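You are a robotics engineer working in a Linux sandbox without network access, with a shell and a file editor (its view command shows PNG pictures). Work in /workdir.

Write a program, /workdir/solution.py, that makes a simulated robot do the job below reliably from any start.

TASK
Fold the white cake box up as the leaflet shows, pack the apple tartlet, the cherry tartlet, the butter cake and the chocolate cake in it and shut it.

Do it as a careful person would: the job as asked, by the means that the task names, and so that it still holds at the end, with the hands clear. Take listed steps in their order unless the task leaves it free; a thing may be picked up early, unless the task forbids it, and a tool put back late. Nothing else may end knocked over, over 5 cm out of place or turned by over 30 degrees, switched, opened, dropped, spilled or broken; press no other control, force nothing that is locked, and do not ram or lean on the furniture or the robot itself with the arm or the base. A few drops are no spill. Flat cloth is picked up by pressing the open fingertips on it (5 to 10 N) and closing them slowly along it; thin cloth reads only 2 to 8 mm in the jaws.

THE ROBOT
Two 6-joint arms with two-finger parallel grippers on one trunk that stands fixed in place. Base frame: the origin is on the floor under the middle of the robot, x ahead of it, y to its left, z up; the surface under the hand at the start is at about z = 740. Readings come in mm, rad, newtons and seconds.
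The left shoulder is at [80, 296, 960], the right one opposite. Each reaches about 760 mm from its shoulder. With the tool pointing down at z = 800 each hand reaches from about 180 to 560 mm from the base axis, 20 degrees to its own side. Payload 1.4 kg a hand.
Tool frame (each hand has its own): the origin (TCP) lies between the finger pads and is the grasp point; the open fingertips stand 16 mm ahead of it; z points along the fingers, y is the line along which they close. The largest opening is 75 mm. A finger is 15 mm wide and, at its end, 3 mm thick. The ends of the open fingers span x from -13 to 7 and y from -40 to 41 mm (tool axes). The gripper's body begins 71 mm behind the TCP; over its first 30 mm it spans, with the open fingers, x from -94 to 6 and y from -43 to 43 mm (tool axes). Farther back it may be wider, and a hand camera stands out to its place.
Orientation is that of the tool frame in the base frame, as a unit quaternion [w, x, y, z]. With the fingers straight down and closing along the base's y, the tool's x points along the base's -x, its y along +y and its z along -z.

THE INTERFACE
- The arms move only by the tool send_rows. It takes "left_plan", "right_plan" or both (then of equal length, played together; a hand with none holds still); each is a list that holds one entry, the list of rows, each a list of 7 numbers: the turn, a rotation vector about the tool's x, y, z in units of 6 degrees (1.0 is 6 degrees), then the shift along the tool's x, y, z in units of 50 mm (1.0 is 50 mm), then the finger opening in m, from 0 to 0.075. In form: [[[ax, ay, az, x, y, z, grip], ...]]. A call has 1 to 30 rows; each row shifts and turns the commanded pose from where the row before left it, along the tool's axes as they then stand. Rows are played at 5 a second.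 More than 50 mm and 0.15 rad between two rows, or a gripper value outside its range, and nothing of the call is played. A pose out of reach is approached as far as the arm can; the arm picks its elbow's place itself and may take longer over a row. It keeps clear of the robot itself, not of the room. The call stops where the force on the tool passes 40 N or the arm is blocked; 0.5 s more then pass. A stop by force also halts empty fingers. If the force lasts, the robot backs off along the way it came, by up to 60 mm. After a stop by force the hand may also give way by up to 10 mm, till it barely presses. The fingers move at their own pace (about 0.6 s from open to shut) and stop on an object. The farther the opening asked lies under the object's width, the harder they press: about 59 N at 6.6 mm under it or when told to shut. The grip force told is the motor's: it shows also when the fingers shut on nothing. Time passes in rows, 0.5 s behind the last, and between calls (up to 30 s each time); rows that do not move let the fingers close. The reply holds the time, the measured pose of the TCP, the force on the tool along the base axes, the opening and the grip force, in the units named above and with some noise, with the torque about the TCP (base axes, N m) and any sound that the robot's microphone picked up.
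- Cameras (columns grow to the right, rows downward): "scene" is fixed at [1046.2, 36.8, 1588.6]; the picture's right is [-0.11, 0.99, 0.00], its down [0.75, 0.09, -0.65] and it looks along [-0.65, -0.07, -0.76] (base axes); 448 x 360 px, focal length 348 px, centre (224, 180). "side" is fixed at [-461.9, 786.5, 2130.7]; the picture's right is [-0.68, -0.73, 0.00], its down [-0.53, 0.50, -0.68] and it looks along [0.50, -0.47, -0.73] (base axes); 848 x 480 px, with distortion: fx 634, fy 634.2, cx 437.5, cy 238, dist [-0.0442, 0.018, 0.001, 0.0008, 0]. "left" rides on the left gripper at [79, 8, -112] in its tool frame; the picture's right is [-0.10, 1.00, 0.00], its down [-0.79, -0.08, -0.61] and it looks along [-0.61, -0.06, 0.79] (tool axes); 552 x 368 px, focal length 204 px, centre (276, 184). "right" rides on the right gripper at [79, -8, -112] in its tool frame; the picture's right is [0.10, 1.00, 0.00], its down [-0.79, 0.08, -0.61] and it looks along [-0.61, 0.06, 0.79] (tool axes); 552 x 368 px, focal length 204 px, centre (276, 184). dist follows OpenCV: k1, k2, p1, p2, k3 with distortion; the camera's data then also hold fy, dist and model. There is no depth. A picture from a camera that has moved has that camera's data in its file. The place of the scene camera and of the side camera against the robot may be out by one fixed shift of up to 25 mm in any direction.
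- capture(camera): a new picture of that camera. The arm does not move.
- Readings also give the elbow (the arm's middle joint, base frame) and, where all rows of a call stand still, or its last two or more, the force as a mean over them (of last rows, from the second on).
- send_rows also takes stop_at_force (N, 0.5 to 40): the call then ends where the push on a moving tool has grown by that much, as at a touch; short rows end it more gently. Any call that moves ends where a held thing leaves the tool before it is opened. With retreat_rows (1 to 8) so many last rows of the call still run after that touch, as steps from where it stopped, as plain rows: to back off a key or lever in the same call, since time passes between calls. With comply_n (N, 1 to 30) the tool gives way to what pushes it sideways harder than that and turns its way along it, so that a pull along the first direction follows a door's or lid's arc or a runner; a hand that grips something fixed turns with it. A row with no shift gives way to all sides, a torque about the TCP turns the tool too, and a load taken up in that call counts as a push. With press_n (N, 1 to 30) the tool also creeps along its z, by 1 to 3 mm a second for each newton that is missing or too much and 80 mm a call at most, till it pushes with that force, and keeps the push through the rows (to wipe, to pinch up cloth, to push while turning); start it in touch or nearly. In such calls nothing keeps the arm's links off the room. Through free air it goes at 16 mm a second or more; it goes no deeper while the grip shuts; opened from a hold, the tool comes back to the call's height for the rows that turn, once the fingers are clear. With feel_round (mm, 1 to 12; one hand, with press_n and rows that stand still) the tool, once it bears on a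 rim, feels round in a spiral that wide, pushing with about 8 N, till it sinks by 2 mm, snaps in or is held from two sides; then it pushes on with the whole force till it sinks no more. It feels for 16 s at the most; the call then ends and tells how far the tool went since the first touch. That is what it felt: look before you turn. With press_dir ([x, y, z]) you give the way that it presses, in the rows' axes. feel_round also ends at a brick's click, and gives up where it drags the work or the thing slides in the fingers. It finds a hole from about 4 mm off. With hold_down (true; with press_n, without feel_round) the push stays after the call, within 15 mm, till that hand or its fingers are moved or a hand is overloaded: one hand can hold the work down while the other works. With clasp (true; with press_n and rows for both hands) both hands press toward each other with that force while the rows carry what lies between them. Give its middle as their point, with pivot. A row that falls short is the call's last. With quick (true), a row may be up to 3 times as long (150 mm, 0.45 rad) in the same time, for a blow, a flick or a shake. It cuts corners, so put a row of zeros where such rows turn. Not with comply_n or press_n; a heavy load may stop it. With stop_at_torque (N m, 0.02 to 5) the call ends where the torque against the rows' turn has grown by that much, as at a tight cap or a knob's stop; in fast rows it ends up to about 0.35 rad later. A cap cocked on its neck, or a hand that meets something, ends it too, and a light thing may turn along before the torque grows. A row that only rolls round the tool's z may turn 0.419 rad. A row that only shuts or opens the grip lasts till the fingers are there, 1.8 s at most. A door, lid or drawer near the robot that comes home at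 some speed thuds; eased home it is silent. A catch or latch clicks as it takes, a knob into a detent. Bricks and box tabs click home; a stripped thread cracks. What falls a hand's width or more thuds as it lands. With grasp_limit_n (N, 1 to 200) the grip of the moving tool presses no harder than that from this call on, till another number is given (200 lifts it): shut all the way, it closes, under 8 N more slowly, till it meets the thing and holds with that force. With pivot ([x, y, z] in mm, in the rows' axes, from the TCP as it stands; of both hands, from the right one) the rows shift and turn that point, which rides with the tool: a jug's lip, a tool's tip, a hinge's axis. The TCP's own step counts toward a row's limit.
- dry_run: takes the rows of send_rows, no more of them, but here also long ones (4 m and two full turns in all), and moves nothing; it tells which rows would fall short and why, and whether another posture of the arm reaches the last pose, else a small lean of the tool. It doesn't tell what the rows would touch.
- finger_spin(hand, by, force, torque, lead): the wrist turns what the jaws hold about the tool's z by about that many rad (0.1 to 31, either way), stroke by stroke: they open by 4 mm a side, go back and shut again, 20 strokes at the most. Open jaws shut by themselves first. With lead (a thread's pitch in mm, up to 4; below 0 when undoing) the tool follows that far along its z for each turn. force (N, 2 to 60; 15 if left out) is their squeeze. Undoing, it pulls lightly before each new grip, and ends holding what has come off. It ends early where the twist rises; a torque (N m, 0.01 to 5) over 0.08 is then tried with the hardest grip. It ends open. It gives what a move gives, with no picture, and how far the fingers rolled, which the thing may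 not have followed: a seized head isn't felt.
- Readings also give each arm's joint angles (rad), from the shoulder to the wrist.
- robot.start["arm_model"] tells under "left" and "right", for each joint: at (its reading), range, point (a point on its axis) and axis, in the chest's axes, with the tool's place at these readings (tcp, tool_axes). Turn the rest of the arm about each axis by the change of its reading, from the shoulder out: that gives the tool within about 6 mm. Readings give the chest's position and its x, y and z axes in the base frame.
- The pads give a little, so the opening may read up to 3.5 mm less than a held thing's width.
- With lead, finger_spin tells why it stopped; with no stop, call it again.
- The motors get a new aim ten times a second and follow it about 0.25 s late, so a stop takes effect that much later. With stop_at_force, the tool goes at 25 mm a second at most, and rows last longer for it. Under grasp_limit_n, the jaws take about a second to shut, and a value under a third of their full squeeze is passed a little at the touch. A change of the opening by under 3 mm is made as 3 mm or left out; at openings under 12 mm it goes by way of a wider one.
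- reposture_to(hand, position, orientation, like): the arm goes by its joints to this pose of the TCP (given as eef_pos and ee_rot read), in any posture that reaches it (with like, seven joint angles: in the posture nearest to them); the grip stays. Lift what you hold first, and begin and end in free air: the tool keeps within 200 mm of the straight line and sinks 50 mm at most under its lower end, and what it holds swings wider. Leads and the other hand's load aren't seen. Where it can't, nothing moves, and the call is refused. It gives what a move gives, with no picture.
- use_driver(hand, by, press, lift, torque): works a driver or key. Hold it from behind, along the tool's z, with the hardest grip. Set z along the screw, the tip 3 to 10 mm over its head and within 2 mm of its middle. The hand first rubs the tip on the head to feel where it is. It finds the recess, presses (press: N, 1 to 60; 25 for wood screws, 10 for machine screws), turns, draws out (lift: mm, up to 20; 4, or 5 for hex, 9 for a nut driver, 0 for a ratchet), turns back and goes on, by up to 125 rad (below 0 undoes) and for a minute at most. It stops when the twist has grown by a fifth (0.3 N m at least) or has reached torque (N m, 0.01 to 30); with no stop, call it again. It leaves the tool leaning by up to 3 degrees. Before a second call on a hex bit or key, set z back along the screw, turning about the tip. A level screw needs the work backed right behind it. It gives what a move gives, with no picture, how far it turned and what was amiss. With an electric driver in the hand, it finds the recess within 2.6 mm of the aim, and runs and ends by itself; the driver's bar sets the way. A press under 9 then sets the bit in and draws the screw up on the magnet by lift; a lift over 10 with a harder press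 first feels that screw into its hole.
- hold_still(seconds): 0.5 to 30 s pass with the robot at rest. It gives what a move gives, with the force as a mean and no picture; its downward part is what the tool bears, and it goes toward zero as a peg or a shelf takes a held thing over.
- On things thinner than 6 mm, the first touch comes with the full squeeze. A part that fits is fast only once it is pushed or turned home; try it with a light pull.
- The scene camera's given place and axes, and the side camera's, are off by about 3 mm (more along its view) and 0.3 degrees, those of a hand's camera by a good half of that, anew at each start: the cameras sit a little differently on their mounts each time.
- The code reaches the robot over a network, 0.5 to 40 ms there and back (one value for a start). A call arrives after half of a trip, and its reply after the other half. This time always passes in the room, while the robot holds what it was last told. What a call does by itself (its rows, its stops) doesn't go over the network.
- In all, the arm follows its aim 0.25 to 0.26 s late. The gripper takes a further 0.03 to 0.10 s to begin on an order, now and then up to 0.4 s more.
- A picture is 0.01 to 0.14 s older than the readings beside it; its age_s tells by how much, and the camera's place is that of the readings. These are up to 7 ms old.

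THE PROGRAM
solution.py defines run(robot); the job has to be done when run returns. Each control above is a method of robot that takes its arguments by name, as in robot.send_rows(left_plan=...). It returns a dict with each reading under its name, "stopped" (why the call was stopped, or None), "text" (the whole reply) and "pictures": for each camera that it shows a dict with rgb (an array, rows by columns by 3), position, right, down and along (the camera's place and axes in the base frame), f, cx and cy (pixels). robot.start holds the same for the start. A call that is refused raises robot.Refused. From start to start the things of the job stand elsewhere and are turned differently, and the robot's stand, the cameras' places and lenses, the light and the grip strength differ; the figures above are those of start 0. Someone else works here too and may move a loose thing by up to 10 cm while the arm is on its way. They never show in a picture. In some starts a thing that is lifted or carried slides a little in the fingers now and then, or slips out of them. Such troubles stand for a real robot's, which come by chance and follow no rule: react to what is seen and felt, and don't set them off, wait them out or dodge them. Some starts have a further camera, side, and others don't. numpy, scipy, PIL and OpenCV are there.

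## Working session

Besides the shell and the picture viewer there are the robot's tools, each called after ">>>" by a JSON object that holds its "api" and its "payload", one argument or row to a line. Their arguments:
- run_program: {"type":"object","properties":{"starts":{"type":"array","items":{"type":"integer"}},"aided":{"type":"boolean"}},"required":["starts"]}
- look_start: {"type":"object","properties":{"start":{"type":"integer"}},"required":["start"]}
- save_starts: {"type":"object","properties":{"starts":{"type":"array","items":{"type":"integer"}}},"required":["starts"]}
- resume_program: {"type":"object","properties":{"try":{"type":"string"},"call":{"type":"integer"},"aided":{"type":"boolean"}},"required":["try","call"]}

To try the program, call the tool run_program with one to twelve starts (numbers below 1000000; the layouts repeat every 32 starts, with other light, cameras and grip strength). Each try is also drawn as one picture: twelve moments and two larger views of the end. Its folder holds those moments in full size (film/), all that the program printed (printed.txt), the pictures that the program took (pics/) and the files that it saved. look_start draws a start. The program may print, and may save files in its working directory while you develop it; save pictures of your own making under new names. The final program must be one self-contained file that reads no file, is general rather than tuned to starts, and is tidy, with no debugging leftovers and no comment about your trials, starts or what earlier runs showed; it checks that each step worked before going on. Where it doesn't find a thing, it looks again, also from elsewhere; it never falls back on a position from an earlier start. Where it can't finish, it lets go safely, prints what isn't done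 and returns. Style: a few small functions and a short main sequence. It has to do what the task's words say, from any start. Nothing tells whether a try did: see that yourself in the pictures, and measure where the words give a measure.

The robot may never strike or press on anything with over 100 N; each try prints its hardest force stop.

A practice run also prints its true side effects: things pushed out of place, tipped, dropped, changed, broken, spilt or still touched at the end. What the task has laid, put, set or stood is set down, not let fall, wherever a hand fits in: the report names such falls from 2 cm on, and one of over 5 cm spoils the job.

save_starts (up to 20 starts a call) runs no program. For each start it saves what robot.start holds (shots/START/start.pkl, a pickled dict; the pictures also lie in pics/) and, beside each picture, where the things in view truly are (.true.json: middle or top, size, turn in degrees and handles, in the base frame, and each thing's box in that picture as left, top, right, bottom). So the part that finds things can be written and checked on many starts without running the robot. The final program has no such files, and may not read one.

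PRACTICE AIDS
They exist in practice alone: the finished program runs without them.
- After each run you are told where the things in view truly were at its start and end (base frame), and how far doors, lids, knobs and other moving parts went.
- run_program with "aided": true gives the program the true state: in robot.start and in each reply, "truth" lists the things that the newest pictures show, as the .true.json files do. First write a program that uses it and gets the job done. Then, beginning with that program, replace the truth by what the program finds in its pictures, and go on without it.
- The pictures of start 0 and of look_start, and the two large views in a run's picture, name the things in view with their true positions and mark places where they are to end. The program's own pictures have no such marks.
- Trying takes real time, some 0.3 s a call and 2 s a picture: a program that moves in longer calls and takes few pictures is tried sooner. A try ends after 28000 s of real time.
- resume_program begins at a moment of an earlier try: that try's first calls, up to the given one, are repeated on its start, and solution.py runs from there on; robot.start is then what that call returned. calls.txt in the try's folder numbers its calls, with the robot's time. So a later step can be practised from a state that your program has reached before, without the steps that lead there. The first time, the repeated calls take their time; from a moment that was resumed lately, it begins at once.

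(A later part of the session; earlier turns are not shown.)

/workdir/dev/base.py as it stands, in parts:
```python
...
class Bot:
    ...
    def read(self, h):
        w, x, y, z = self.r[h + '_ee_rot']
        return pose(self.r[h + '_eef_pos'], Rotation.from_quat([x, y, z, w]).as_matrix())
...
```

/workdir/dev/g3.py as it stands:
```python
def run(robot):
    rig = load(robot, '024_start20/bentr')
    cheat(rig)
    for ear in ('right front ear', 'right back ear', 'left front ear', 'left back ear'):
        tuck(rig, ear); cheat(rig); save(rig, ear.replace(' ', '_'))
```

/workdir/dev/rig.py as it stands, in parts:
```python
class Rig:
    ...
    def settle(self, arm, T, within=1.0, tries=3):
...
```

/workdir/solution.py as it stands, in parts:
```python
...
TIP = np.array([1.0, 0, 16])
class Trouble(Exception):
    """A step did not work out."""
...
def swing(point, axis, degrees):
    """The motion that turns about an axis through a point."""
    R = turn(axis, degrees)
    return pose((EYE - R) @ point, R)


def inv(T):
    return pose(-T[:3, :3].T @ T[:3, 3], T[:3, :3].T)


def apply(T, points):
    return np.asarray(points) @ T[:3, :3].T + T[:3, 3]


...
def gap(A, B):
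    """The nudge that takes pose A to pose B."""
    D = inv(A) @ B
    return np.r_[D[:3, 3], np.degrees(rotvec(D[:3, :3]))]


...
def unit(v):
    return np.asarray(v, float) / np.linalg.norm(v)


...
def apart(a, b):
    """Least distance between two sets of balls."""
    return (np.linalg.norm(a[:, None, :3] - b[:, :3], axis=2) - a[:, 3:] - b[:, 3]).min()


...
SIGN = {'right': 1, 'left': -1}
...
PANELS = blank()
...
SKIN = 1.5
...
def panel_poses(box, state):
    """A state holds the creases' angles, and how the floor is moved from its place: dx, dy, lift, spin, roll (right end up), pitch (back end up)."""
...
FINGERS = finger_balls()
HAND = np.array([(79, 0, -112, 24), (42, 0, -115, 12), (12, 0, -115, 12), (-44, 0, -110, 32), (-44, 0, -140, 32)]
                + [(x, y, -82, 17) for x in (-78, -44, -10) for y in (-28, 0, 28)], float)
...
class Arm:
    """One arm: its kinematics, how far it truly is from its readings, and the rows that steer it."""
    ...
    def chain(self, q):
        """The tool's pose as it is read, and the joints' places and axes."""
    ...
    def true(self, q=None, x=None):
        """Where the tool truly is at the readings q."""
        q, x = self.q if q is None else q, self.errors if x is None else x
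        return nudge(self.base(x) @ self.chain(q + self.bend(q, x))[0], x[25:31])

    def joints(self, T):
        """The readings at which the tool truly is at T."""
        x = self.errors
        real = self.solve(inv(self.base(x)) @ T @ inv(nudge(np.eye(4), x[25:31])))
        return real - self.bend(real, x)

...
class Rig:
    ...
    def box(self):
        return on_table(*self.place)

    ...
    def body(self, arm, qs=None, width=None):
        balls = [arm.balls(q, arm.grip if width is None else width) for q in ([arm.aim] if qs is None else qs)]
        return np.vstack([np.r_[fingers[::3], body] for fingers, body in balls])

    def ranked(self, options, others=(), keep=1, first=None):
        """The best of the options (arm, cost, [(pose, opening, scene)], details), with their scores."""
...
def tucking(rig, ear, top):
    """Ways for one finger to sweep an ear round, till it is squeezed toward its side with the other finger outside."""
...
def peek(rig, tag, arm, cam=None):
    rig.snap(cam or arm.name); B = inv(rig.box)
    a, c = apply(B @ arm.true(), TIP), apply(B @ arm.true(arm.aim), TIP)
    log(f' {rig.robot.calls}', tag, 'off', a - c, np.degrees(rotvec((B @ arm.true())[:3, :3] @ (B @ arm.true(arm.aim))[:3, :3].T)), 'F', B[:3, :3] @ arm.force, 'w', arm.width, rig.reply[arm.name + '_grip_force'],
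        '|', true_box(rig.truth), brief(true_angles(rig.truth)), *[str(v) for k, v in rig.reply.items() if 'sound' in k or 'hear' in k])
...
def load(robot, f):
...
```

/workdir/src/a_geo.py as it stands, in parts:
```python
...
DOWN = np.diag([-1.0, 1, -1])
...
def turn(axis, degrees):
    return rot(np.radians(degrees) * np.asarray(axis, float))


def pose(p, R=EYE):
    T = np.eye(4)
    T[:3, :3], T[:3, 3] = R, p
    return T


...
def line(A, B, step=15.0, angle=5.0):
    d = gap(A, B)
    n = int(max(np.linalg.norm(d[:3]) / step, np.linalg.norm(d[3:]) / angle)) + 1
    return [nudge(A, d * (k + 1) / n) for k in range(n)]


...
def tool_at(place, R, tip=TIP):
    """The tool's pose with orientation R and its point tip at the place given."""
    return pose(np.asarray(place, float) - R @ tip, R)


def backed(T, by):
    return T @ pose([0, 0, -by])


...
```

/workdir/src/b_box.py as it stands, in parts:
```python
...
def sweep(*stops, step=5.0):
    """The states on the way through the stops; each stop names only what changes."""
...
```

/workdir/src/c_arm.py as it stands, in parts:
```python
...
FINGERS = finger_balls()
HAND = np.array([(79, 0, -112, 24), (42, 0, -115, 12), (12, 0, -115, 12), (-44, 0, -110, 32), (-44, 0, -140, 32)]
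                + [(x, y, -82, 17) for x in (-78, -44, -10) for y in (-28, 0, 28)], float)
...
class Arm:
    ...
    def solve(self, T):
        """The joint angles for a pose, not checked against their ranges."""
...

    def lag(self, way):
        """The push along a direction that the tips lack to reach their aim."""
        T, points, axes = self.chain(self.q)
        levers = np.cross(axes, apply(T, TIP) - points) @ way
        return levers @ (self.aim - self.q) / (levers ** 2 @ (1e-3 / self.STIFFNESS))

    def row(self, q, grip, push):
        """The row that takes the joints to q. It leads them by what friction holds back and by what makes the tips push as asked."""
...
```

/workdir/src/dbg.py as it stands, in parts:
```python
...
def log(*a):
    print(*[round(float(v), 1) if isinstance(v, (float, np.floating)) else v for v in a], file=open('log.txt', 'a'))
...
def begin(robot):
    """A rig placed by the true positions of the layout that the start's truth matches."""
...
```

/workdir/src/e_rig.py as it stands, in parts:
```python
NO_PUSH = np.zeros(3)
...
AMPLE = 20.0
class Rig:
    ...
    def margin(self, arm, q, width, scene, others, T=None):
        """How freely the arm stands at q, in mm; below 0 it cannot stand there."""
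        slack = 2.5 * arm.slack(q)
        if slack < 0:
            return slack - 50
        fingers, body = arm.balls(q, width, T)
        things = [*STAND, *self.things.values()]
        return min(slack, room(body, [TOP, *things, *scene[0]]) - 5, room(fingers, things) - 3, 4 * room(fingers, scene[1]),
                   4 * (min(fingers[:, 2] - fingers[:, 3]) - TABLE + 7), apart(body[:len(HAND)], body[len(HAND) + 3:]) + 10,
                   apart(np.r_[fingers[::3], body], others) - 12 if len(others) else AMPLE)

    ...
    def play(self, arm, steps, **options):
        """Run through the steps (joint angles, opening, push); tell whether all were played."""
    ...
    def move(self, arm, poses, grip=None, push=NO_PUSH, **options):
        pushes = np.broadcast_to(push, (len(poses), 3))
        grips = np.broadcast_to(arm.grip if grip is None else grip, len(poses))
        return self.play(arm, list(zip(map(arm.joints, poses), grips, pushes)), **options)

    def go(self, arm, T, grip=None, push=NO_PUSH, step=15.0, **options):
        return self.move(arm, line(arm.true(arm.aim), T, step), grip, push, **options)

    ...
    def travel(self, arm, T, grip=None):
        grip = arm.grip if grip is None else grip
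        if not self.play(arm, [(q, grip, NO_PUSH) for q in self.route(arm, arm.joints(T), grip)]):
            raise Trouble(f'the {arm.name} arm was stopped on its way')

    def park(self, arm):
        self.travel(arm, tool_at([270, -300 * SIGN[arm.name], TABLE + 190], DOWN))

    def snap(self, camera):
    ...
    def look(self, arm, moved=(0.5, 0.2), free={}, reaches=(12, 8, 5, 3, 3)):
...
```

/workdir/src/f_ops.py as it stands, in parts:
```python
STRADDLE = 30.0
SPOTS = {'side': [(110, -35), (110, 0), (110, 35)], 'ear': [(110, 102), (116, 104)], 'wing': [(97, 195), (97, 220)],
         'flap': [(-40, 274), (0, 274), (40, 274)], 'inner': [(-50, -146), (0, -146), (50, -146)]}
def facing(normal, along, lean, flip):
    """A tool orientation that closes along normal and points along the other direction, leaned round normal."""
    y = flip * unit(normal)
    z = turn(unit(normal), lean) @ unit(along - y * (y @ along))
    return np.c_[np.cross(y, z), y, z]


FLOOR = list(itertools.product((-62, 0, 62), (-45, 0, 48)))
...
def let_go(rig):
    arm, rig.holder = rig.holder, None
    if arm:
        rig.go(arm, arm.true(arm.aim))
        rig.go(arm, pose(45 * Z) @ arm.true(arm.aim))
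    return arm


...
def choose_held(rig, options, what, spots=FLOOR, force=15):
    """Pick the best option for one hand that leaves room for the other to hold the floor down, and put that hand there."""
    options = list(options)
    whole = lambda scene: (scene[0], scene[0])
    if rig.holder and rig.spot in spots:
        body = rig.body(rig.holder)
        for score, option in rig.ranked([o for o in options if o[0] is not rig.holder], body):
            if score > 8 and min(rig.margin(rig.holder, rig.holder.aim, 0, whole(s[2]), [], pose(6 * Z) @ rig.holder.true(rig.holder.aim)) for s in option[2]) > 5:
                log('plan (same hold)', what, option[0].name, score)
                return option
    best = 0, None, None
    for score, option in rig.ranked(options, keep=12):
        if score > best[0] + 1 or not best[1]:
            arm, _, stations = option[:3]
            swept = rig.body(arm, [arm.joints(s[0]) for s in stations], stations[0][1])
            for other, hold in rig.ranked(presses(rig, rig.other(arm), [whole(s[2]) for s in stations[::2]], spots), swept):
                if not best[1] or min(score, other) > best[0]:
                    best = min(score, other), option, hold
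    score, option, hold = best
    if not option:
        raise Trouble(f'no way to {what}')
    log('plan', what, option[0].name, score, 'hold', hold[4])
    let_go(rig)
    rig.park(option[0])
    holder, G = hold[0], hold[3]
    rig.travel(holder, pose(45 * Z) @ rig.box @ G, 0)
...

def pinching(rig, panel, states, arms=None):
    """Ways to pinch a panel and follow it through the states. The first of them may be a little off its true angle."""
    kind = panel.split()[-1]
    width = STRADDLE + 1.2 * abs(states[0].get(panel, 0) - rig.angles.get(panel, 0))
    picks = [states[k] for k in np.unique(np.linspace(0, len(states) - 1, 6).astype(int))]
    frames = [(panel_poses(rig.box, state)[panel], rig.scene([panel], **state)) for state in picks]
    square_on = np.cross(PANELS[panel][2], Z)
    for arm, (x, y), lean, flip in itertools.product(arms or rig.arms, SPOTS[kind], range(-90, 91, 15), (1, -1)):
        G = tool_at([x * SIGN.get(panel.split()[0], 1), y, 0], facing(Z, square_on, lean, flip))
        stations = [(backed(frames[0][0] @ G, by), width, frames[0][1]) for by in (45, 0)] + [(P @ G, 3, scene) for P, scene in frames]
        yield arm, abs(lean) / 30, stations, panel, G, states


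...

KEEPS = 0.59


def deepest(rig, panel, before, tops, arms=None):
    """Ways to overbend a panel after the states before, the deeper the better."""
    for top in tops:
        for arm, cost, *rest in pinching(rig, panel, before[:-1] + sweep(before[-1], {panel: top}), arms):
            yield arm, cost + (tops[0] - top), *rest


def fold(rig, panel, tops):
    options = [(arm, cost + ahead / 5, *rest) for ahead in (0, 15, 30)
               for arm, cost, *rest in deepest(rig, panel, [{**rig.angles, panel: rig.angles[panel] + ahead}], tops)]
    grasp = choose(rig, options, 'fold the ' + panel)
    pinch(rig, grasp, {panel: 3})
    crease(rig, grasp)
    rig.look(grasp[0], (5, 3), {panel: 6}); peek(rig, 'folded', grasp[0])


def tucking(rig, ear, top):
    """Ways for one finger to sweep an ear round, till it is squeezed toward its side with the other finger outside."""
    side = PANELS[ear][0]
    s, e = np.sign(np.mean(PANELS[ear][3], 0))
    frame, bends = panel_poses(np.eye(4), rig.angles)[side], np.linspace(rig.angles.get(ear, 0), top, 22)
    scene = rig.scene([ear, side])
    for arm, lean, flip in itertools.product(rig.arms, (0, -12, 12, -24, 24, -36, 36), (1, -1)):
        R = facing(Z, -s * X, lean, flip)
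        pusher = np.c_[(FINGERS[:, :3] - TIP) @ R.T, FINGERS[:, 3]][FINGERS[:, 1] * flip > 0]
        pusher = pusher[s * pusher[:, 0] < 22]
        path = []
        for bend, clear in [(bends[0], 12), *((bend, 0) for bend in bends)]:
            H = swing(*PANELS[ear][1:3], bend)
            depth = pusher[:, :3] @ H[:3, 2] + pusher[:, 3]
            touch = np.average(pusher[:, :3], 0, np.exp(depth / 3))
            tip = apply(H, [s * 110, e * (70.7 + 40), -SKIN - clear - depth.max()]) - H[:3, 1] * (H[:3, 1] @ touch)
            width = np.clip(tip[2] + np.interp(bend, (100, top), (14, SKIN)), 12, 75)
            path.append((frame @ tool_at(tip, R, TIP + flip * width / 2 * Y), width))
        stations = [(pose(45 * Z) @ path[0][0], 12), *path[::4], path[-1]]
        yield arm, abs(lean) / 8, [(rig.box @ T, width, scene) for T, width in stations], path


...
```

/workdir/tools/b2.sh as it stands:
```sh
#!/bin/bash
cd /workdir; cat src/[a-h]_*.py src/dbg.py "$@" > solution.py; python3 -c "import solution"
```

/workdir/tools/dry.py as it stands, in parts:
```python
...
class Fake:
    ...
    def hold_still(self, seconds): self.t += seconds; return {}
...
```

```bash
cd /workdir; cat > tools/L <<'E'
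#!/bin/bash
# last run's log (or the one named)
d=${1:-$(ls /workdir/runs | tail -1)}; cut -c1-${2:-210} /workdir/runs/$d/log.txt; tail -3 /workdir/runs/$d/printed.txt 2>/dev/null
E
chmod +x tools/L; tools/L
```

```text
  cheat [ 401.   39.  741. -104.    0.] rs=88.2 ls=83.5 lfe=-2.6 rfe=-20.0 rbe=-20.0 lbe=-2.6
plan tuck the right front ear right 18.5 hold (-62, 0)
  look93 88 126 313 [-1.   2.8  1.7 -0.1 -0.4  0.1] 
  look96 119 138 373 [-0.3  1.8  0.7 -0.3  0.4 -0.2] right side:86.9/88.2
 98 ready off [ 2.1 -0.6  0.9] [0.1 0.  0. ] F [ 0.7 -0.2  0.3] w 11.7 0.1 | [ 400.   39.  741. -104.    0.] ls=83.5 rfe=-20.0 lfe=-2.6 lbe=-2.6 rs=88.2 rbe=-20.0
 100 half off [ 18.8 -10.4   3.5] [-1.8 -4.   0.6] F [ 4.1 -2.7  0.1] w 42.9 0.0 | [ 400.   40.  741. -104.    0.] ls=83.5 rfe=16.3 lfe=-2.6 lbe=-2.6 rs=96.6 rbe=-20.0
STOP right None ['row 3 (row 3: the arm would meet the other arm; short by 6.0 mm and 0.0 rad)']
 102 squeezed off [0. 0. 0.] [0. 0. 0.] F [ 3.8 -3.2  2.3] w 50.8 0.1 | [ 400.   40.  742. -104.    0.] ls=83.5 rfe=16.4 lfe=-2.6 lbe=-2.6 rs=97.8 rbe=-20.0
STOP right None ['row 1 (row 1: the arm would meet the other arm; short by 49.0 mm and 0.07 rad)']
  look106 91 110 331 [-1.5  0.3  0.1 -0.   0.2 -0.5] right front ear:89.2/2.4 right side:87.2/88.3
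 107 tucked off [-7.2 10.  -4.1] [ 2.3  1.7 -0.3] F [-0.3  0.9 -0.6] w 45.5 0.1 | [ 400.   40.  741. -104.    0.] ls=83.5 rfe=2.4 lfe=-2.6 lbe=-2.6 rs=88.3 rbe=-20.0
  cheat [ 400.   40.  741. -104.    0.] ls=83.5 rfe=2.4 lfe=-2.6 lbe=-2.6 rs=88.3 rbe=-20.0
SAVED right_front_ear at call 108
plan (same hold) tuck the right back ear right 16.6
  look110 144 148 216 [ 1.3 -2.3 -1.2  0.1  0.1 -0.3] right side:87.7/88.3
 112 ready off [-6.7  9.2  5.2] [ 1.9  2.1 -0.4] F [ 0.7 -0.9  1. ] w 11.7 0.0 | [ 400.   40.  741. -104.    0.] ls=83.5 rbe=-20.0 lfe=-2.6 lbe=-2.6 rw=1.4 rs=88.3
 114 half off [ 1.1 19.4  3.4] [ 2.6  1.1 -1.8] F [-1.   4.6  0.4] w 45.1 0.1 | [ 400.   40.  741. -104.    0.] ls=83.5 rbe=34.0 rw=1.4 lfe=-2.6 lbe=-2.6 rs=93.7
 116 squeezed off [-6.5 35.1  4.7] [ 5.8  2.7 -1.8] F [-2.2  5.3 -1.7] w 22.4 1.0 | [ 400.   40.  741. -104.    0.] ls=83.5 rbe=91.5 rs=91.8 lfe=-2.6 lbe=-2.6 rw=1.4
  look120 92 95 194 [ 0.  -1.4  0.   0.1 -0.1 -0.2] right back ear:89.7/53.4 right side:87.6/86.6
 121 tucked off [-2.   9.8  4. ] [ 2.1  1.2 -0.7] F [-0.7  1.1 -0.4] w 48.0 0.1 | [ 400.   40.  741. -104.    0.] ls=83.5 rbe=53.4 lfe=-2.6 lbe=-2.6 rs=86.6 rw=1.4
  cheat [ 400.   40.  741. -104.    0.] ls=83.5 rbe=53.4 lfe=-2.6 lbe=-2.6 rs=86.6 rw=1.4
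SAVED right_back_ear at call 122
plan tuck the left front ear left 20.0 hold (62, -45)
  look127 58 82 272 [ 0.5  1.6 -0.6 -0.   0.1  0.1] 
  look130 86 92 356 [ 0.1  3.7  1.8 -0.   0.1 -0.2] left side:83.4/83.5
 132 ready off [-1.3 -2.4 -0. ] [-0.2  0.1  0.3] F [-0.9 -0.   0.1] w 12.1 0.1 | [ 400.   40.  741. -104.    0.] lfe=-2.6 rs=86.6 rfe=2.4 rbe=53.4 ls=83.5
 134 half off [-18.9 -19.    0.1] [-3.6  3.7  0.2] F [-3.9 -3.5  1.1] w 46.9 0.1 | [ 400.   40.  742. -104.    0.] lfe=13.2 rs=86.6 rfe=2.4 fro=-0.9 inn=0.7 rbe=53.4 ls=101.2
 136 squeezed off [-16.4 -41.2   3.1] [-7.9  3.5 -0.9] F [-3.4 -5.4  1.5] w 22.7 0.1 | [ 401.   39.  742. -105.    0.] lfe=9.8 rs=86.6 rfe=2.4 ls=100.0 rbe=53.4
  look140 103 136 350 [ 1.7 -0.1 -0.3 -0.   0.1 -0.1] left front ear:89.7/0.9 left side:83.7/83.6
 141 tucked off [-3.9  1.1 -0.7] [ 0.3  0.8 -0.1] F [-0.7 -0.9 -0.8] w 49.5 0.0 | [ 400.   38.  741. -105.    0.] rs=86.6 lfe=0.9 rfe=2.4 ls=83.6 lbe=-2.6
  cheat [ 400.   38.  741. -105.    0.] rs=86.6 lfe=0.9 rfe=2.4 ls=83.6 lbe=-2.6
SAVED left_front_ear at call 142
plan (same hold) tuck the left back ear left 18.5
  look144 107 118 182 [-3.2 -0.6 -0.6 -0.  -0.2 -0.2] left side:83.3/83.6
 146 ready off [-1.8 -0.6  2.3] [0.1 0.4 0.1] F [0.2 2.5 0.9] w 11.7 0.2 | [ 400.   38.  741. -105.    0.] lbe=-2.6 rs=86.6 rfe=2.4 lw=1.3 ls=83.6 rbe=53.4
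 148 half off [-17.9  14.5  -2.7] [2.8 2.5 1.7] F [-2.9  4.4 -0.8] w 48.2 0.1 | [ 400.   38.  742. -105.    0.] lbe=14.5 rs=86.6 rfe=2.4 lw=1.3 ls=99.7 rbe=53.4
 150 squeezed off [-12.2  17.4   3.2] [3.9 1.6 1.5] F [-0.2  4.   0.4] w 22.2 0.1 | [ 400.   38.  741. -104.    0.] rs=86.6 lbe=1.6 ls=102.6 rfe=2.4 rbe=53.4 lw=1.3
  look154 98 116 176 [ 2.  -1.6 -2.3 -0.   0.8 -0.6] left back ear:89.7/2.5 left side:81.7/83.7
 155 tucked off [-9.6  0.2 -0.7] [0.2 1.3 0. ] F [ 0.  -2.5 -0.8] w 49.3 0.0 | [ 401.   37.  741. -105.    0.] rs=86.6 lbe=2.5 rfe=2.4 ls=83.7 rbe=53.3 lw=1.3
  cheat [ 401.   37.  741. -105.    0.] rs=86.6 lbe=2.5 rfe=2.4 ls=83.7 rbe=53.3 lw=1.3
SAVED left_back_ear at call 156
```

```bash
cd /workdir
sed -n '/^10[0-3] /p' runs/025_start20/calls.txt; python3 - <<'E'
from solution import *
rig=load(None,'025_start20/right_front_ear')
rig.angles['right front ear']=-20
h=rig.holder; hb=rig.body(h)
best=rig.ranked([o for o in tucking(rig,'right front ear',152) if o[0] is not h],hb)
o=best[0][1]; arm=o[0]
nf=len(FINGERS[::3])
def name(i): return 'finger' if i<nf else f'hand{HAND[i-nf,:3]}' if i<nf+len(HAND) else f'link{i-nf-len(HAND)}'
for k in (8,11,12,13,14,15,18):
    T,w=o[3][k]; a=rig.body(arm,[arm.joints(rig.box@T)],w)
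    d=np.linalg.norm(a[:,None,:3]-hb[:,:3],axis=2)-a[:,3:]-hb[:,3]
    i,j=np.unravel_index(d.argmin(),d.shape); print(k,round(d.min()),name(i),name(j), 'tcp dist',np.linalg.norm((rig.box@T)[:3,3]-h.true(h.aim)[:3,3]).round())
print(inv(rig.box)@h.true(h.aim)); print(o[3][12][0]); print('cmd offset',gap(h.chain(h.aim)[0],h.sent))
E
ls runs/025_start20/pics | grep png | sed -n '1,40p' | tr '\n' ' '
```

```text
100 197.4 s capture
101 199.1 s send_rows
102 199.1 s capture
103 206.6 s hold_still
8 67 hand[-78.  28. -82.] hand[-10. -28. -82.] tcp dist 199.0
11 57 hand[-78.  28. -82.] hand[-10. -28. -82.] tcp dist 188.0
12 54 hand[-78.  28. -82.] hand[-10. -28. -82.] tcp dist 183.0
13 52 hand[-78.  28. -82.] hand[-10. -28. -82.] tcp dist 179.0
14 50 hand[-78.  28. -82.] hand[-10. -28. -82.] tcp dist 175.0
15 48 finger hand[-10. -28. -82.] tcp dist 171.0
18 42 hand[-78.  28. -82.] hand[-44. -28. -82.] tcp dist 161.0
[[ -0.3  -1.   -0.  -61.9]
 [ -1.    0.3  -0.   -0.1]
 [  0.    0.   -1.   19. ]
 [  0.    0.    0.    1. ]]
[[   0.    -1.    -0.    78.6]
 [  -1.     0.    -0.2 -115.8]
 [   0.2    0.    -1.    40.7]
 [   0.     0.     0.     1. ]]
cmd offset [29.3  2.1 46.2 -0.1  4.8  0.2]
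110_right.png 111_scene.png 117_left.png 120_right.png 122_right.png 125_right.png 127_right.png 132_right.png 133_right.png 134_scene.png 136_right.png 138_right.png 140_right.png 143_right.png 147_right.png 148_right.png 149_scene.png 155_right.png 158_left.png 160_left.png 162_left.png 165_left.png 169_left.png 170_left.png 171_scene.png 173_left.png 175_left.png 177_left.png 179_left.png 184_left.png 185_left.png 186_scene.png 
```

```bash
cd /workdir && cat > dev/g4.py <<'E'
import re
def run(robot):
    rig = load(robot, '024_start20/bentr')
    R, L = rig.arms
    let_go(rig); rig.park(L); rig.park(R)
    nf = len(FINGERS[::3])
    name = lambda i: 'finger' if i < nf else f'hand{HAND[i-nf,:3]}' if i < nf + len(HAND) else f'link{i-nf-len(HAND)}'
    for Lyaw, Llean, Ryaw, Rlean, dx, dz in ((0,0,0,0,0,0),(0,0,0,0,70,0),(0,0,0,0,-70,0),(90,0,0,0,0,0),(-90,0,0,0,0,0),(0,0,90,0,0,0),(0,25,0,0,0,0),(0,25,0,25,0,0),(0,25,0,25,0,60),(0,25,0,25,60,0),(0,25,0,0,-50,40)):
        rig.park(R)
        rig.travel(L, tool_at([370, 60, 880], turn(X, -Llean) @ turn(Z, Lyaw) @ DOWN), 0)
        T0 = tool_at([370 + dx, -200, 880 + dz], turn(X, Rlean) @ turn(Z, Ryaw) @ DOWN)
        rig.travel(R, T0, 45)
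        S = R.sent; d = S[:3, :3].T @ Y * 9 / 50
        r = rig.robot.dry_run(right_plan=[[[0, 0, 0, *map(float, d), 0.045]] * 30])
        m = re.search(r'row (\d+)', r['text'])
        k = int(m.group(1)) if m else 30
        a, b = rig.body(R, [R.solve(pose(9 * k * Y) @ S)], 45), rig.body(L)
        D = np.linalg.norm(a[:, None, :3] - b[:, :3], axis=2) - a[:, 3:] - b[:, 3]
        i, j = np.unravel_index(D.argmin(), D.shape)
        log((Lyaw, Llean, Ryaw, Rlean, dx, dz), 'row', k, 'gap', D.min(), name(i), name(j), r['text'][:110].replace('\n', ' '))
E
tools/b2.sh dev/g4.py
```

```text
(no output)
```

>>> {"api": "resume_program", "payload": {
  "try": "024_start20",
  "call": 87,
  "aided": true
}}

```text
start 20: the program ran to its end; ended at 288 s after 48 calls; force stops 0; side effects: none; picture: runs/026_start20/film.png
truly, at the start (base frame, mm): white cake box middle [403.0, 38.0, 741.0], turned -104.0 degrees; apple tartlet middle [360.0, 291.0, 757.0], turned 1.0 degrees; white cake box inside top [405.0, 38.0, 743.0], turned -104.0 degrees; cherry tartlet middle [359.0, 377.0, 757.0], turned 41.0 degrees; butter cake middle [294.0, -331.0, 757.0], turned -6.0 degrees; chocolate cake middle [380.0, -324.0, 757.0], turned 34.0 degrees; white cake box right side middle [377.0, -69.0, 741.0], turned to 0.0 degrees (shut 90.0, open 0.0); white cake box right front ear middle [280.0, -44.0, 741.0], turned to -0.0 degrees (shut 90.0, open 0.0); white cake box left front ear middle [333.0, 169.0, 741.0], turned to -0.0 degrees (shut 90.0, open 0.0); white cake box right back ear middle [471.0, -92.0, 741.0], turned to 0.0 degrees (shut 90.0, open 0.0); white cake box front wall middle [308.0, 62.0, 741.0], turned to -0.0 degrees (shut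 90.0, open 0.0); white cake box wall top middle [282.0, 68.0, 741.0], turned to -0.0 degrees (shut 90.0, open 0.0); white cake box inner wall middle [257.0, 75.0, 741.0], turned to 0.0 degrees (shut 90.0, open 0.0); white cake box left side middle [430.0, 145.0, 741.0], turned to 0.0 degrees (shut 90.0, open 0.0); white cake box back wall middle [498.0, 15.0, 741.0], turned to -0.0 degrees (shut 90.0, open 0.0); tartlet board middle [359.0, 334.0, 744.0], turned 1.0 degrees
truly, at the end (base frame, mm): white cake box middle [401.0, 39.0, 742.0], turned -104.0 degrees; apple tartlet middle [360.0, 291.0, 757.0], turned 1.0 degrees; white cake box inside top [402.0, 39.0, 743.0], turned -104.0 degrees; cherry tartlet middle [359.0, 377.0, 757.0], turned 41.0 degrees; butter cake middle [294.0, -331.0, 757.0], turned -6.0 degrees; chocolate cake middle [380.0, -324.0, 757.0], turned 34.0 degrees; white cake box left side middle [422.0, 126.0, 765.0], turned to 83.5 degrees (shut 90.0, open 0.0); white cake box left front ear middle [325.0, 151.0, 765.0], turned to -2.6 degrees (shut 90.0, open 0.0); white cake box front wall middle [306.0, 63.0, 742.0], turned to 0.0 degrees (shut 90.0, open 0.0); white cake box right side middle [380.0, -46.0, 765.0], turned to 88.2 degrees (shut 90.0, open 0.0); white cake box wall top middle [279.0, 69.0, 742.0], turned to -0.0 degrees (shut 90.0, open 0.0); white cake box right front ear middle [282.0, -32.0, 765.0], turned to -20.0 degrees (shut 90.0, open 0.0); white cake box inner wall middle [254.0, 75.0, 742.0], turned to -0.0 degrees (shut 90.0, open 0.0); white cake box left back ear middle [516.0, 103.0, 765.0], turned to -2.6 degrees (shut 90.0, open 0.0); white cake box back wall middle [495.0, 16.0, 742.0], turned to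 0.0 degrees (shut 90.0, open 0.0); white cake box right back ear middle [470.0, -77.0, 765.0], turned to -20.0 degrees (shut 90.0, open 0.0)
truly, parts that move: white cake box right side turns from 90 (shut) to 0 (open) degrees: 0 at the start, 0 to 88.2 on the way, 88.2 at the end; white cake box right front ear turns from 90 (shut) to 0 (open) degrees: -0 at the start, -20 to -0 on the way, -20 at the end; white cake box left front ear turns from 90 (shut) to 0 (open) degrees: -0 at the start, -2.6 to -0 on the way, -2.6 at the end; white cake box right back ear turns from 90 (shut) to 0 (open) degrees: 0 at the start, -20 to 0 on the way, -20 at the end; white cake box front wall turns from 90 (shut) to 0 (open) degrees: -0 at the start, -0 to -0 on the way, 0 at the end; white cake box wall top turns from 90 (shut) to 0 (open) degrees: -0 at the start, -0 to -0 on the way, -0 at the end; white cake box inner wall turns from 90 (shut) to 0 (open) degrees: 0 at the start, 0 to 0 on the way, -0 at the end; white cake box left side turns from 90 (shut) to 0 (open) degrees: 0 at the start, 0 to 83.5 on the way, 83.5 at the end
```

```bash
cd /workdir; tools/L "" 250
```

```text
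(0, 0, 0, 0, 0, 0) row 13 gap 51.8 hand[-10.  28. -82.] hand[-10. -28. -82.] right hand would fall short: row 13, 14, 15, 16, 17, 18, 19, 20, 21, 22, 23, 24, 25, 26, 27, 28, 29, 30 (row 1
(0, 0, 0, 0, 70, 0) row 17 gap 15.6 hand[-10.  28. -82.] hand[-78. -28. -82.] right hand would fall short: row 17, 18, 19, 20, 21, 22, 23, 24, 25, 26, 27, 28, 29, 30 (row 17: the arm would
(0, 0, 0, 0, -70, 0) row 16 gap 25.1 hand[-78.  28. -82.] hand[-10. -28. -82.] right hand would fall short: row 16, 17, 18, 19, 20, 21, 22, 23, 24, 25, 26, 27, 28, 29, 30 (row 16: the arm w
(90, 0, 0, 0, 0, 0) row 22 gap -15.6 hand[  12.    0. -115.] hand[  79.    0. -112.] right hand would fall short: row 22, 23, 24, 25, 26, 27, 28, 29, 30 (row 22: the arm would meet the other arm;
(-90, 0, 0, 0, 0, 0) row 11 gap 20.4 hand[-10.  28. -82.] hand[-78.   0. -82.] right hand would fall short: row 11, 12, 13, 14, 15, 16, 17, 18, 19, 20, 21, 22, 23, 24, 25, 26, 27, 28, 29, 3
(0, 0, 90, 0, 0, 0) row 10 gap 28.4 hand[-78.   0. -82.] hand[-10. -28. -82.] right hand would fall short: row 10, 11, 12, 13, 14, 15, 16, 17, 18, 19, 20, 21, 22, 23, 24, 25, 26, 27, 28, 2
(0, 25, 0, 0, 0, 0) row 22 gap 14.3 hand[-10.  28. -82.] hand[-10. -28. -82.] right hand would fall short: row 22, 23, 24, 25, 26, 27, 28, 29, 30 (row 22: the arm would meet the other arm;
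(0, 25, 0, 25, 0, 0) row 30 gap -13.9 finger finger every row is in reach
(0, 25, 0, 25, 0, 60) row 30 gap -9.9 finger hand[-44. -28. -82.] every row is in reach
(0, 25, 0, 25, 60, 0) row 30 gap -12.3 hand[-10.  28. -82.] hand[-78. -28. -82.] every row is in reach
(0, 25, 0, 0, -50, 40) row 25 gap -13.8 finger hand[-10. -28. -82.] right hand would fall short: row 25, 26, 27, 28, 29, 30 (row 25: the arm would meet the other arm; short by 9.
```

```bash
cd /workdir && python3 - <<'E'
s=open('/workdir/src/c_arm.py').read()
s=s.replace("(-44, 0, -110, 32), (-44, 0, -140, 32)]","(-44, -38, -125, 27), (-44, 38, -125, 27), (-44, 0, -140, 34)]")
s=s.replace('''    def lag(self, way):''','''    def settle(self):
        """In free air: if the joints are not where they were sent, work out again what the robot was last told."""
        if np.any(np.abs(self.q - self.aim) > 2 * self.FRICTION + 0.006):
            self.sent = self.chain(self.q + self.lead * self.FRICTION - self.DROOP)[0]
            return False
        return True

    def lag(self, way):''')
open('/workdir/src/c_arm.py','w').write(s)
s=open('/workdir/src/e_rig.py').read()
s=s.replace("apart(np.r_[fingers[::3], body], others) - 12 if len(others) else AMPLE)","min(apart(fingers[::3], others) - 12, apart(body, others) - 25) if len(others) else AMPLE)")
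s=s.replace('''            raise Trouble(f'the {arm.name} arm was stopped on its way')
''','''            raise Trouble(f'the {arm.name} arm was stopped on its way')
        if not arm.settle():
            log('RESYNC', arm.name, np.degrees(arm.q - arm.aim))
            self.play(arm, [(arm.aim, grip, NO_PUSH)] * 2)
''')
open('/workdir/src/e_rig.py','w').write(s)
s=open('/workdir/src/f_ops.py').read()
a=s.index("def tucking(")
s=s[:a]+'''EAR_BENDS = np.r_[-42, -30:157:6]


def tucking(rig, ear):
    """Ways for one finger to sweep an ear round, till it is squeezed toward its side with the other finger outside."""
    side = PANELS[ear][0]
    s, e = np.sign(np.mean(PANELS[ear][3], 0))
    frame, scene = panel_poses(np.eye(4), {side: 88})[side], rig.scene([ear, side])
    for arm, lean, flip in itertools.product(rig.arms, (0, -12, 12, -24, 24, -36, 36), (1, -1)):
        path, overhang = [], 0
        for bend in EAR_BENDS:
            roll, reach, opened = (np.interp(bend, (25, 80), ends) for ends in ((26, 0), (100, 113), (0, 1)))
            R, H = turn(s * Y, roll) @ facing(Z, -s * X, lean, flip), swing(*PANELS[ear][1:3], bend)
            pusher = np.c_[(FINGERS[:, :3] - TIP) @ R.T, FINGERS[:, 3]][FINGERS[:, 1] * flip > 0]
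            pusher = pusher[s * pusher[:, 0] < 134 - reach]
            depth = pusher[:, :3] @ H[:3, 2] + pusher[:, 3]
            touch = np.average(pusher[:, :3], 0, np.exp(depth / 3))
            tip = apply(H, [s * reach, e * (70.7 + 40), -SKIN - depth.max()]) - H[:3, 1] * (H[:3, 1] @ touch)
            width = np.clip(12 + opened * (tip[2] + np.interp(bend, (90, 125), (0, SKIN - 12))), 12, 75)
            path.append((frame @ tool_at(tip, R, TIP + flip * width / 2 * Y), width, frame[:3, :3] @ H[:3, 2]))
            overhang += (bend == 90) * (depth.max() - 5)
        stations = [(pose(50 * Z) @ path[0][0], 12), *(row[:2] for row in (*path[::5], path[-1]))]
        yield arm, abs(lean) / 12 + overhang, [(rig.box @ T, width, scene) for T, width in stations], path


def tuck(rig, ear):
    side = PANELS[ear][0]
    s = SIGN[ear.split()[0]]
    arm, _, stations, path = choose_held(rig, tucking(rig, ear), 'tuck the ' + ear, [(x, y) for x, y in FLOOR if x * s <= 0], 18)
    rig.travel(arm, *stations[0][:2])
    rig.look(arm, free={side: 2})
    poses, widths, normals = (np.array(column) for column in zip(*path))
    poses, force = rig.box @ poses, 2.0
    ways = normals * np.interp(EAR_BENDS, (-12, 12), (0, 1))[:, None]
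    ways[:, 0] *= EAR_BENDS < 120
    ways = ways @ rig.box[:3, :3].T
    rig.go(arm, poses[0], step=10)
    cuts = np.r_[0, np.searchsorted(EAR_BENDS, (31, 61, 85, 109, 133)), len(poses)]
    for part in [*map(slice, cuts, cuts[1:]), slice(-1, None)]:
        rig.move(arm, poses[part], widths[part], force * ways[part])
        lag = arm.lag(unit(ways[part][-1]))
        force = np.clip(force + 0.8 * lag / np.linalg.norm(ways[part][-1]), 0, 7)
        log('  at', EAR_BENDS[part][-1], 'lag', lag, 'force', force); peek(rig, 'sweep', arm)
    rig.robot.hold_still(seconds=6)
    back = np.flatnonzero(EAR_BENDS > 75)[::-2]
    rig.move(arm, poses[back], widths[back], force * ways[back] * np.interp(EAR_BENDS[back], (100, 156), (0, 1))[:, None])
    rig.go(arm, pose(50 * Z) @ arm.true(arm.aim))
    rig.angles[ear] = 90
    rig.look(arm, free={ear: 8, side: 2}); peek(rig, 'tucked', arm)
'''
open('/workdir/src/f_ops.py','w').write(s)
E
tools/b2.sh dev/g3.py; python3 - <<'E'
from solution import *
rig=load(None,'024_start20/bentr')
for ear in ('right front ear','right back ear','left front ear'):
  b=rig.ranked(tucking(rig,ear),keep=3)
  print(ear,[(round(s),o[0].name,round(o[1])) for s,o in b])
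  o=b[0][1]
  for k in (0,7,12,16,20,22,27,32):
    T,w,n=o[3][k]; print('  ',EAR_BENDS[k],apply(T,TIP+w/2*Y),apply(T,TIP-w/2*Y),'z',T[:3,2].round(2)*100,'x',T[:3,0].round(2)*100,round(w))
E
```

```text
right front ear [(-44, 'right', 48)]
   -42 [116.8 -97.   13.9] [127.4 -97.    8.3] z [-43. -41. -81.] x [ 19. -91.  36.] 12
   6 [  89.5 -153.1   14.9] [ 100.1 -153.1    9.3] z [-43. -41. -81.] x [ 19. -91.  36.] 12
   36 [  69.6 -167.3   18.2] [  83.9 -167.3   12.2] z [-35. -41. -84.] x [ 16. -91.  37.] 15
   60 [  57.8 -142.4   24.3] [  87.9 -142.4   18.2] z [-18. -41. -90.] x [  8. -91.  40.] 31
   84 [  53.1 -127.5   29.2] [  99.4 -127.5   27.6] z [ -3. -41. -91.] x [  1. -91.  41.] 46
   96 [  51.7 -119.2   29.2] [  97.6 -119.2   27.6] z [ -3. -41. -91.] x [  1. -91.  41.] 46
   126 [ 55.9 -98.5  29.1] [ 88.9 -98.5  27.9] z [ -3. -41. -91.] x [  1. -91.  41.] 33
   156 [ 68.7 -79.7  28.6] [ 88.9 -79.7  27.9] z [ -3. -41. -91.] x [  1. -91.  41.] 20
right back ear [(20, 'right', 0), (16, 'right', 4), (10, 'right', 8)]
   -42 [109.5  63.5  14.2] [120.1  63.5   8.6] z [-47.   0. -88.] x [   0. -100.    0.] 12
   6 [ 86.6 108.6  15. ] [ 97.2 108.6   9.4] z [-47.   0. -88.] x [   0. -100.    0.] 12
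   36 [ 66.6 108.1  18.3] [ 81.5 108.1  12.1] z [-39.   0. -92.] x [   0. -100.    0.] 16
   60 [55.1 96.7 24.4] [86.9 96.7 17.9] z [-20.   0. -98.] x [   0. -100.    0.] 33
   84 [50.  81.4 29.3] [99.4 81.4 27.6] z [  -3.    0. -100.] x [   0. -100.    0.] 49
   96 [49.1 73.1 29.3] [97.6 73.1 27.6] z [  -3.    0. -100.] x [   0. -100.    0.] 49
   126 [54.5 53.1 29.1] [88.9 53.1 27.9] z [  -3.    0. -100.] x [   0. -100.    0.] 34
   156 [68.9 36.9 28.6] [88.9 36.9 27.9] z [  -3.    0. -100.] x [   0. -100.    0.] 20
left front ear [(4, 'left', 16), (4, 'left', 13), (-11, 'left', 31)]
   -42 [-126.5  -94.5    8.3] [-115.9  -94.5   14. ] z [ 47.   0. -88.] x [   0. -100.    0.] 12
   6 [ -96.1 -119.4    9.4] [ -85.5 -119.4   15. ] z [ 47.   0. -88.] x [   0. -100.    0.] 12
   36 [ -79.8 -129.2   12. ] [ -64.6 -129.2   18.4] z [ 39.   0. -92.] x [   0. -100.    0.] 16
   60 [ -87.  -121.2   17.9] [ -55.2 -121.2   24.4] z [ 20.   0. -98.] x [   0. -100.    0.] 32
   84 [-99.4 -97.4  27.6] [-50.8 -97.4  29.3] z [   3.    0. -100.] x [   0. -100.    0.] 49
   96 [-97.6 -89.   27.6] [-49.8 -89.   29.3] z [   3.    0. -100.] x [   0. -100.    0.] 48
   126 [-88.9 -68.3  27.9] [-54.4 -68.3  29.1] z [   3.    0. -100.] x [   0. -100.    0.] 35
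   156 [-88.9 -49.4  27.9] [-67.9 -49.4  28.7] z [   3.    0. -100.] x [   0. -100.    0.] 21
```

```bash
cd /workdir && cat > tools/map2.py <<'E'
import sys,time,os; sys.path.insert(0,'/workdir')
os.environ['OMP_NUM_THREADS'] = os.environ['OPENBLAS_NUM_THREADS'] = '1'
from solution import *
from multiprocessing import Pool
rig=load(None,'024_start20/bentr'); rig.things={}
for a in rig.arms: a.errors=Arm.TYPICAL.copy()
rig.angles={'left side':86,'right side':86}
def opts(ear,lo,top,vary):
    s,e=np.sign(np.mean(PANELS[ear][3],0)); sq=np.cross(PANELS[ear][2],Z)
    ang=np.linspace(lo,top,6)
    frames=[(panel_poses(rig.box,{**rig.angles,ear:a})[ear],rig.scene([ear],**{ear:a})) for a in ang]
    for arm,l0,l1,flip,r in itertools.product(rig.arms,(0,-12,12,-24,24),(0,-12,12,-24,24) if vary else (None,),(1,-1),(32,)):
        st=[]
        for (P,sc),l in zip(frames,np.linspace(l0,l0 if l1 is None else l1,6)):
            R=turn(Z,l)@facing(Z,-s*X,0,flip)
            st.append((P@tool_at([s*112,e*(70.7+r),0],R),4,sc))
        yield arm,0,st,flip
def best(ear,vary):
    for top in (156,150,143,135):
      for lo in (0,20,40):
        b=rig.ranked(opts(ear,lo,top,vary))
        if b and b[0][0]>=5: return f'{top}{b[0][1][0].name[0]}{lo//10}'
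    return '-----'
def row(a):
    yaw,x,vary=a; out=[[],[]]
    for y in (-120,-60,0,60,120):
        rig.place=np.array([x,y,yaw])
        out[0].append(best('right front ear',vary)); out[1].append(best('right back ear',vary))
    return f'{yaw} {x} '+' | '.join(' '.join(r) for r in out)
with Pool(2) as p:
  for vary in (0,1):
    print('vary',vary,'right front ear | right back ear; y=-120..120')
    for r in p.imap(row,[(yaw,x,vary) for yaw in (-115,-90,-65) for x in (330,370,410,450)]): print(r)
E
time python3 tools/map2.py
```

```text
vary 0 right front ear | right back ear; y=-120..120
-115 330 ----- ----- ----- ----- ----- | 156r0 156r0 156r0 156r0 156r0
-115 370 156r4 156r4 156r4 156r4 156r4 | 156r0 156r0 156r0 156r0 156r0
-115 410 156r0 156r0 156r0 156r0 156r0 | 156r0 156r0 156r0 156r0 150r0
-115 450 156r0 156r0 156r0 156r0 156r0 | 156r0 156r0 156r0 150r0 150r0
-90 330 ----- ----- ----- ----- ----- | 150r4 150r0 156r0 156r0 150r0
-90 370 156r4 156r4 156r4 156r4 156r4 | 135r0 150r4 150r0 150r0 150r0
-90 410 156r4 156r2 156r2 156r2 156r2 | 135r0 143r0 143r0 150r0 143l4
-90 450 156r4 156r4 156r2 156r2 156r2 | ----- 135r0 135r0 ----- -----
-65 330 ----- ----- ----- 156r4 156r4 | ----- ----- 150l4 150l2 150l2
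-65 370 ----- ----- 156r4 156r4 156r4 | ----- ----- ----- 150l4 150l2
-65 410 ----- ----- 150l0 150l0 156r4 | ----- ----- ----- ----- 150l4
-65 450 ----- ----- 135l2 150l0 150l0 | ----- ----- ----- ----- -----
vary 1 right front ear | right back ear; y=-120..120
-115 330 143l2 150l2 143l2 143l2 135l2 | 156r0 156r0 156r0 156r0 156r0
-115 370 156r2 156r2 156r0 156r0 156r0 | 156r0 156r0 156r0 156r0 156r0
-115 410 156r0 156r0 156r0 156r0 156r0 | 156r0 156r0 156r0 156r0 156r0
-115 450 156r0 156r0 156r0 156r0 156r0 | 156r0 156r0 156r0 156r0 156r4
-90 330 ----- 156r4 156r4 156r2 156r2 | 150r0 156r0 156r0 156r0 156r0
-90 370 156r4 156r4 156r2 156r2 156r2 | 143r0 150r0 156r0 156r0 156r0
-90 410 156r4 156r2 156r2 156r2 156r0 | 143r0 150r0 156r0 156r0 150r0
-90 450 156r4 156r2 156r2 156r2 156r2 | 135r0 143r0 150r2 143r0 -----
-65 330 ----- ----- 150l0 156r4 156r4 | ----- ----- 150l0 150l0 150l2
-65 370 ----- ----- 156r4 156r4 156r4 | ----- ----- 135r0 150l2 150l2
-65 410 ----- ----- 150l0 156r4 156r4 | ----- ----- ----- ----- 150l2
-65 450 ----- ----- 135l2 156r4 150l0 | ----- ----- ----- ----- -----
real	0m33.941s
user	1m2.117s
sys	0m0.039s
```

```bash
cd /workdir && cp src/f_ops.py dev/f_ops_old1.py && python3 - <<'E'
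s=open('/workdir/src/f_ops.py').read()
s=s.replace("'ear': [(110, 102), (116, 104)]","'ear': [(112, 102), (109, 115)]")
a=s.index("def pinching(")
s=s[:a]+'''KEEPS = 0.59


def pinching(rig, panel, states, leans=range(-120, 121, 12), arms=None):
    """Ways to pinch a panel and follow it through the states. Shutting the fingers twists it to the first of them."""
    words, ahead = panel.split(), abs(states[0].get(panel, 0) - rig.angles.get(panel, 0))
    mirror = [SIGN.get(words[0], 1), -1 if 'front' in words else 1, 0]
    picks = [states[k] for k in np.unique(np.linspace(0, len(states) - 1, 6).astype(int))]
    frames = [(panel_poses(rig.box, state)[panel], rig.scene([panel], **state)) for state in picks]
    now, scene = panel_poses(rig.box, rig.angles)[panel], rig.scene([panel])
    square_on, width = np.cross(PANELS[panel][2], Z), STRADDLE + 0.5 * ahead
    for spot, lean, flip in itertools.product(SPOTS[words[-1]], leans, (1, -1)):
        spot = np.r_[spot, 0] * mirror
        G = tool_at(spot, facing(Z, square_on, lean, flip))
        T = tool_at(apply(now, spot), (frames[0][0] @ G)[:3, :3])
        stations = [(backed(T, by), width, scene) for by in (45, 0)] + [(P @ G, 3, scene) for P, scene in frames]
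        for arm in arms or rig.arms:
            yield arm, ahead / 8, stations, panel, G, states


def follow(rig, grasp, *stops, push=NO_PUSH):
    arm, _, _, panel, G, _ = grasp
    states = sweep(rig.angles, *stops)
    rig.move(arm, [panel_poses(rig.box, state)[panel] @ G for state in states], push=push)
    rig.angles = states[-1]


def pinch(rig, grasp, free):
    arm, _, stations, panel, G, states = grasp
    planned = panel_poses(rig.box, rig.angles)[panel]
    rig.travel(arm, *stations[0][:2])
    rig.look(arm, free=free)
    T = panel_poses(rig.box, rig.angles)[panel] @ inv(planned) @ stations[1][0]
    rig.angles[panel] = max(rig.angles.get(panel, 0), states[0].get(panel, 0))
    shut = line(T, panel_poses(rig.box, rig.angles)[panel] @ G, 6)
    rig.move(arm, line(arm.true(arm.aim), backed(T, 35)) + line(backed(T, 35), T, 8))
    rig.move(arm, shut + shut[-1:] * 3, np.r_[np.linspace(arm.grip, 14, len(shut)), 0, 0, 0])
    peek(rig, 'pinched', arm)
    if arm.width < 1:
        raise Trouble(f'missed the {panel}')


def release(rig, arm, width=STRADDLE):
    T = arm.true(arm.aim)
    rig.move(arm, [T] * 2 + line(T, backed(T, 45)), width)


def crease(rig, grasp):
    """Bend the pinched panel as planned, let the crease set, ease it back and let go."""
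    arm, _, _, panel, _, states = grasp
    top = states[-1][panel]
    follow(rig, grasp, {panel: top}); peek(rig, 'bent', arm)
    rig.robot.hold_still(seconds=6 if top > 140 else 2)
    follow(rig, grasp, {panel: max(KEEPS * top, states[0].get(panel, 0))})
    release(rig, arm, STRADDLE + max(0, rig.angles[panel] - KEEPS * top))
    rig.angles[panel] = KEEPS * top


def tuck(rig, ear):
    """Fold an ear in till it stays square to its side."""
    side = PANELS[ear][0]
    spots = [(x, y) for x, y in FLOOR if x * SIGN[ear.split()[0]] <= 0] + [(0, -100), (0, 100)]
    while rig.angles.get(ear, 0) < 88:
        now = rig.angles.get(ear, 0)
        options = [(arm, cost + (top < 150) * 20 + abs(156 - top) / 2, *rest)
                   for top in (156, 151, 135, 120, 105) if KEEPS * top > now + 8 or top > 150
                   for ahead in (0, 20, 40)
                   for arm, cost, *rest in pinching(rig, ear, sweep({**rig.angles, side: min(rig.angles[side], 86), ear: now + ahead}, {ear: top}),
                                                    [a + b for a in (-90, 90) for b in (0, -10, 10, -20, 20, -30, 30)])]
        grasp = choose_held(rig, options, 'fold the ' + ear, spots, 14)
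        log('plan   top', grasp[5][0][ear], grasp[5][-1][ear])
        pinch(rig, grasp, {ear: 10, side: 2})
        crease(rig, grasp); peek(rig, 'folded', grasp[0])
'''
s=s.replace("STRADDLE = 30.0","STRADDLE = 34.0")
s=s.replace("if score > 8 and min(","if score + option[1] > 8 and score > rig.ranked(options)[0][0] - 8 and min(")
s=s.replace('''    best = 0, None, None
    for score, option in rig.ranked(options, keep=12):
        if score > best[0] + 1 or not best[1]:
            arm, _, stations = option[:3]''','''    best = 0, None, None
    for score, option in rig.ranked(options, keep=12):
        if score > best[0] + 1 or not best[1]:
            arm, cost, stations = option[:3]''')
s=s.replace("if not best[1] or min(score, other) > best[0]:\n                    best = min(score, other), option, hold","if not best[1] or min(score, other - cost) > best[0]:\n                    best = min(score, other - cost), option, hold")
open('/workdir/src/f_ops.py','w').write(s)
E
cat > dev/g5.py <<'E'
EARS = ('right front ear', 'right back ear', 'left front ear', 'left back ear')
def run(robot):
    rig = begin(robot)
    rig.angles = {'left side': 85, 'right side': 85, **{e: -12 for e in EARS}}
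    for ear in EARS:
        tuck(rig, ear)
E
tools/b2.sh dev/g5.py; python3 tools/dry.py -v 20; python3 tools/dry.py
```

```text
20: TROUBLE no way to fold the left back ear sim 183s cpu 18s
    plan fold the right front ear right 12 hold (-62, 48)
    plan   top 28 151
    plan fold the right back ear right 16 hold (0, -100)
    plan   top -12 151
    plan fold the left front ear left -42 hold (0, 100)
    plan   top -12 105
    plan fold the left front ear left 16 hold (0, 100)
    plan   top 62 156
    plan fold the left back ear left -19 hold (0, -100)
    plan   top -12 120
0: TROUBLE no way to fold the left back ear sim 158s cpu 10s
1: TROUBLE no free way for the left arm sim 184s cpu 17s
2: TROUBLE no way to fold the right front ear sim 0s cpu 3s
3: ok sim 218s cpu 12s
4: TROUBLE no way to fold the right back ear sim 74s cpu 7s
5: TROUBLE no way to fold the left back ear sim 189s cpu 14s
6: TROUBLE no way to fold the left back ear sim 159s cpu 15s
7: TROUBLE no way to fold the right front ear sim 0s cpu 3s
8: TROUBLE no way to fold the right front ear sim 0s cpu 5s
9: TROUBLE no way to fold the right back ear sim 55s cpu 2s
10: TROUBLE no way to fold the left back ear sim 180s cpu 13s
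11: ok sim 220s cpu 10s
12: TROUBLE no way to fold the right back ear sim 56s cpu 2s
13: TROUBLE no way to fold the right back ear sim 71s cpu 3s
14: TROUBLE no way to fold the right front ear sim 0s cpu 3s
15: TROUBLE no way to fold the left back ear sim 213s cpu 21s
16: TROUBLE no free way for the left arm sim 133s cpu 8s
17: TROUBLE no way to fold the right front ear sim 0s cpu 4s
18: TROUBLE no way to fold the left back ear sim 201s cpu 17s
19: TROUBLE no way to fold the left back ear sim 156s cpu 15s
20: TROUBLE no way to fold the left back ear sim 183s cpu 17s
21: TROUBLE no way to fold the right front ear sim 0s cpu 1s
22: TROUBLE no way to fold the right front ear sim 36s cpu 5s
23: TROUBLE no way to fold the right front ear sim 0s cpu 3s
24: TROUBLE no way to fold the left front ear sim 88s cpu 6s
25: ok sim 218s cpu 9s
26: TROUBLE no way to fold the right back ear sim 36s cpu 5s
27: TROUBLE no way to fold the right front ear sim 0s cpu 1s
28: ok sim 252s cpu 13s
29: TROUBLE no way to fold the left front ear sim 78s cpu 9s
30: TROUBLE no way to fold the right back ear sim 36s cpu 3s
31: ok sim 164s cpu 7s
```

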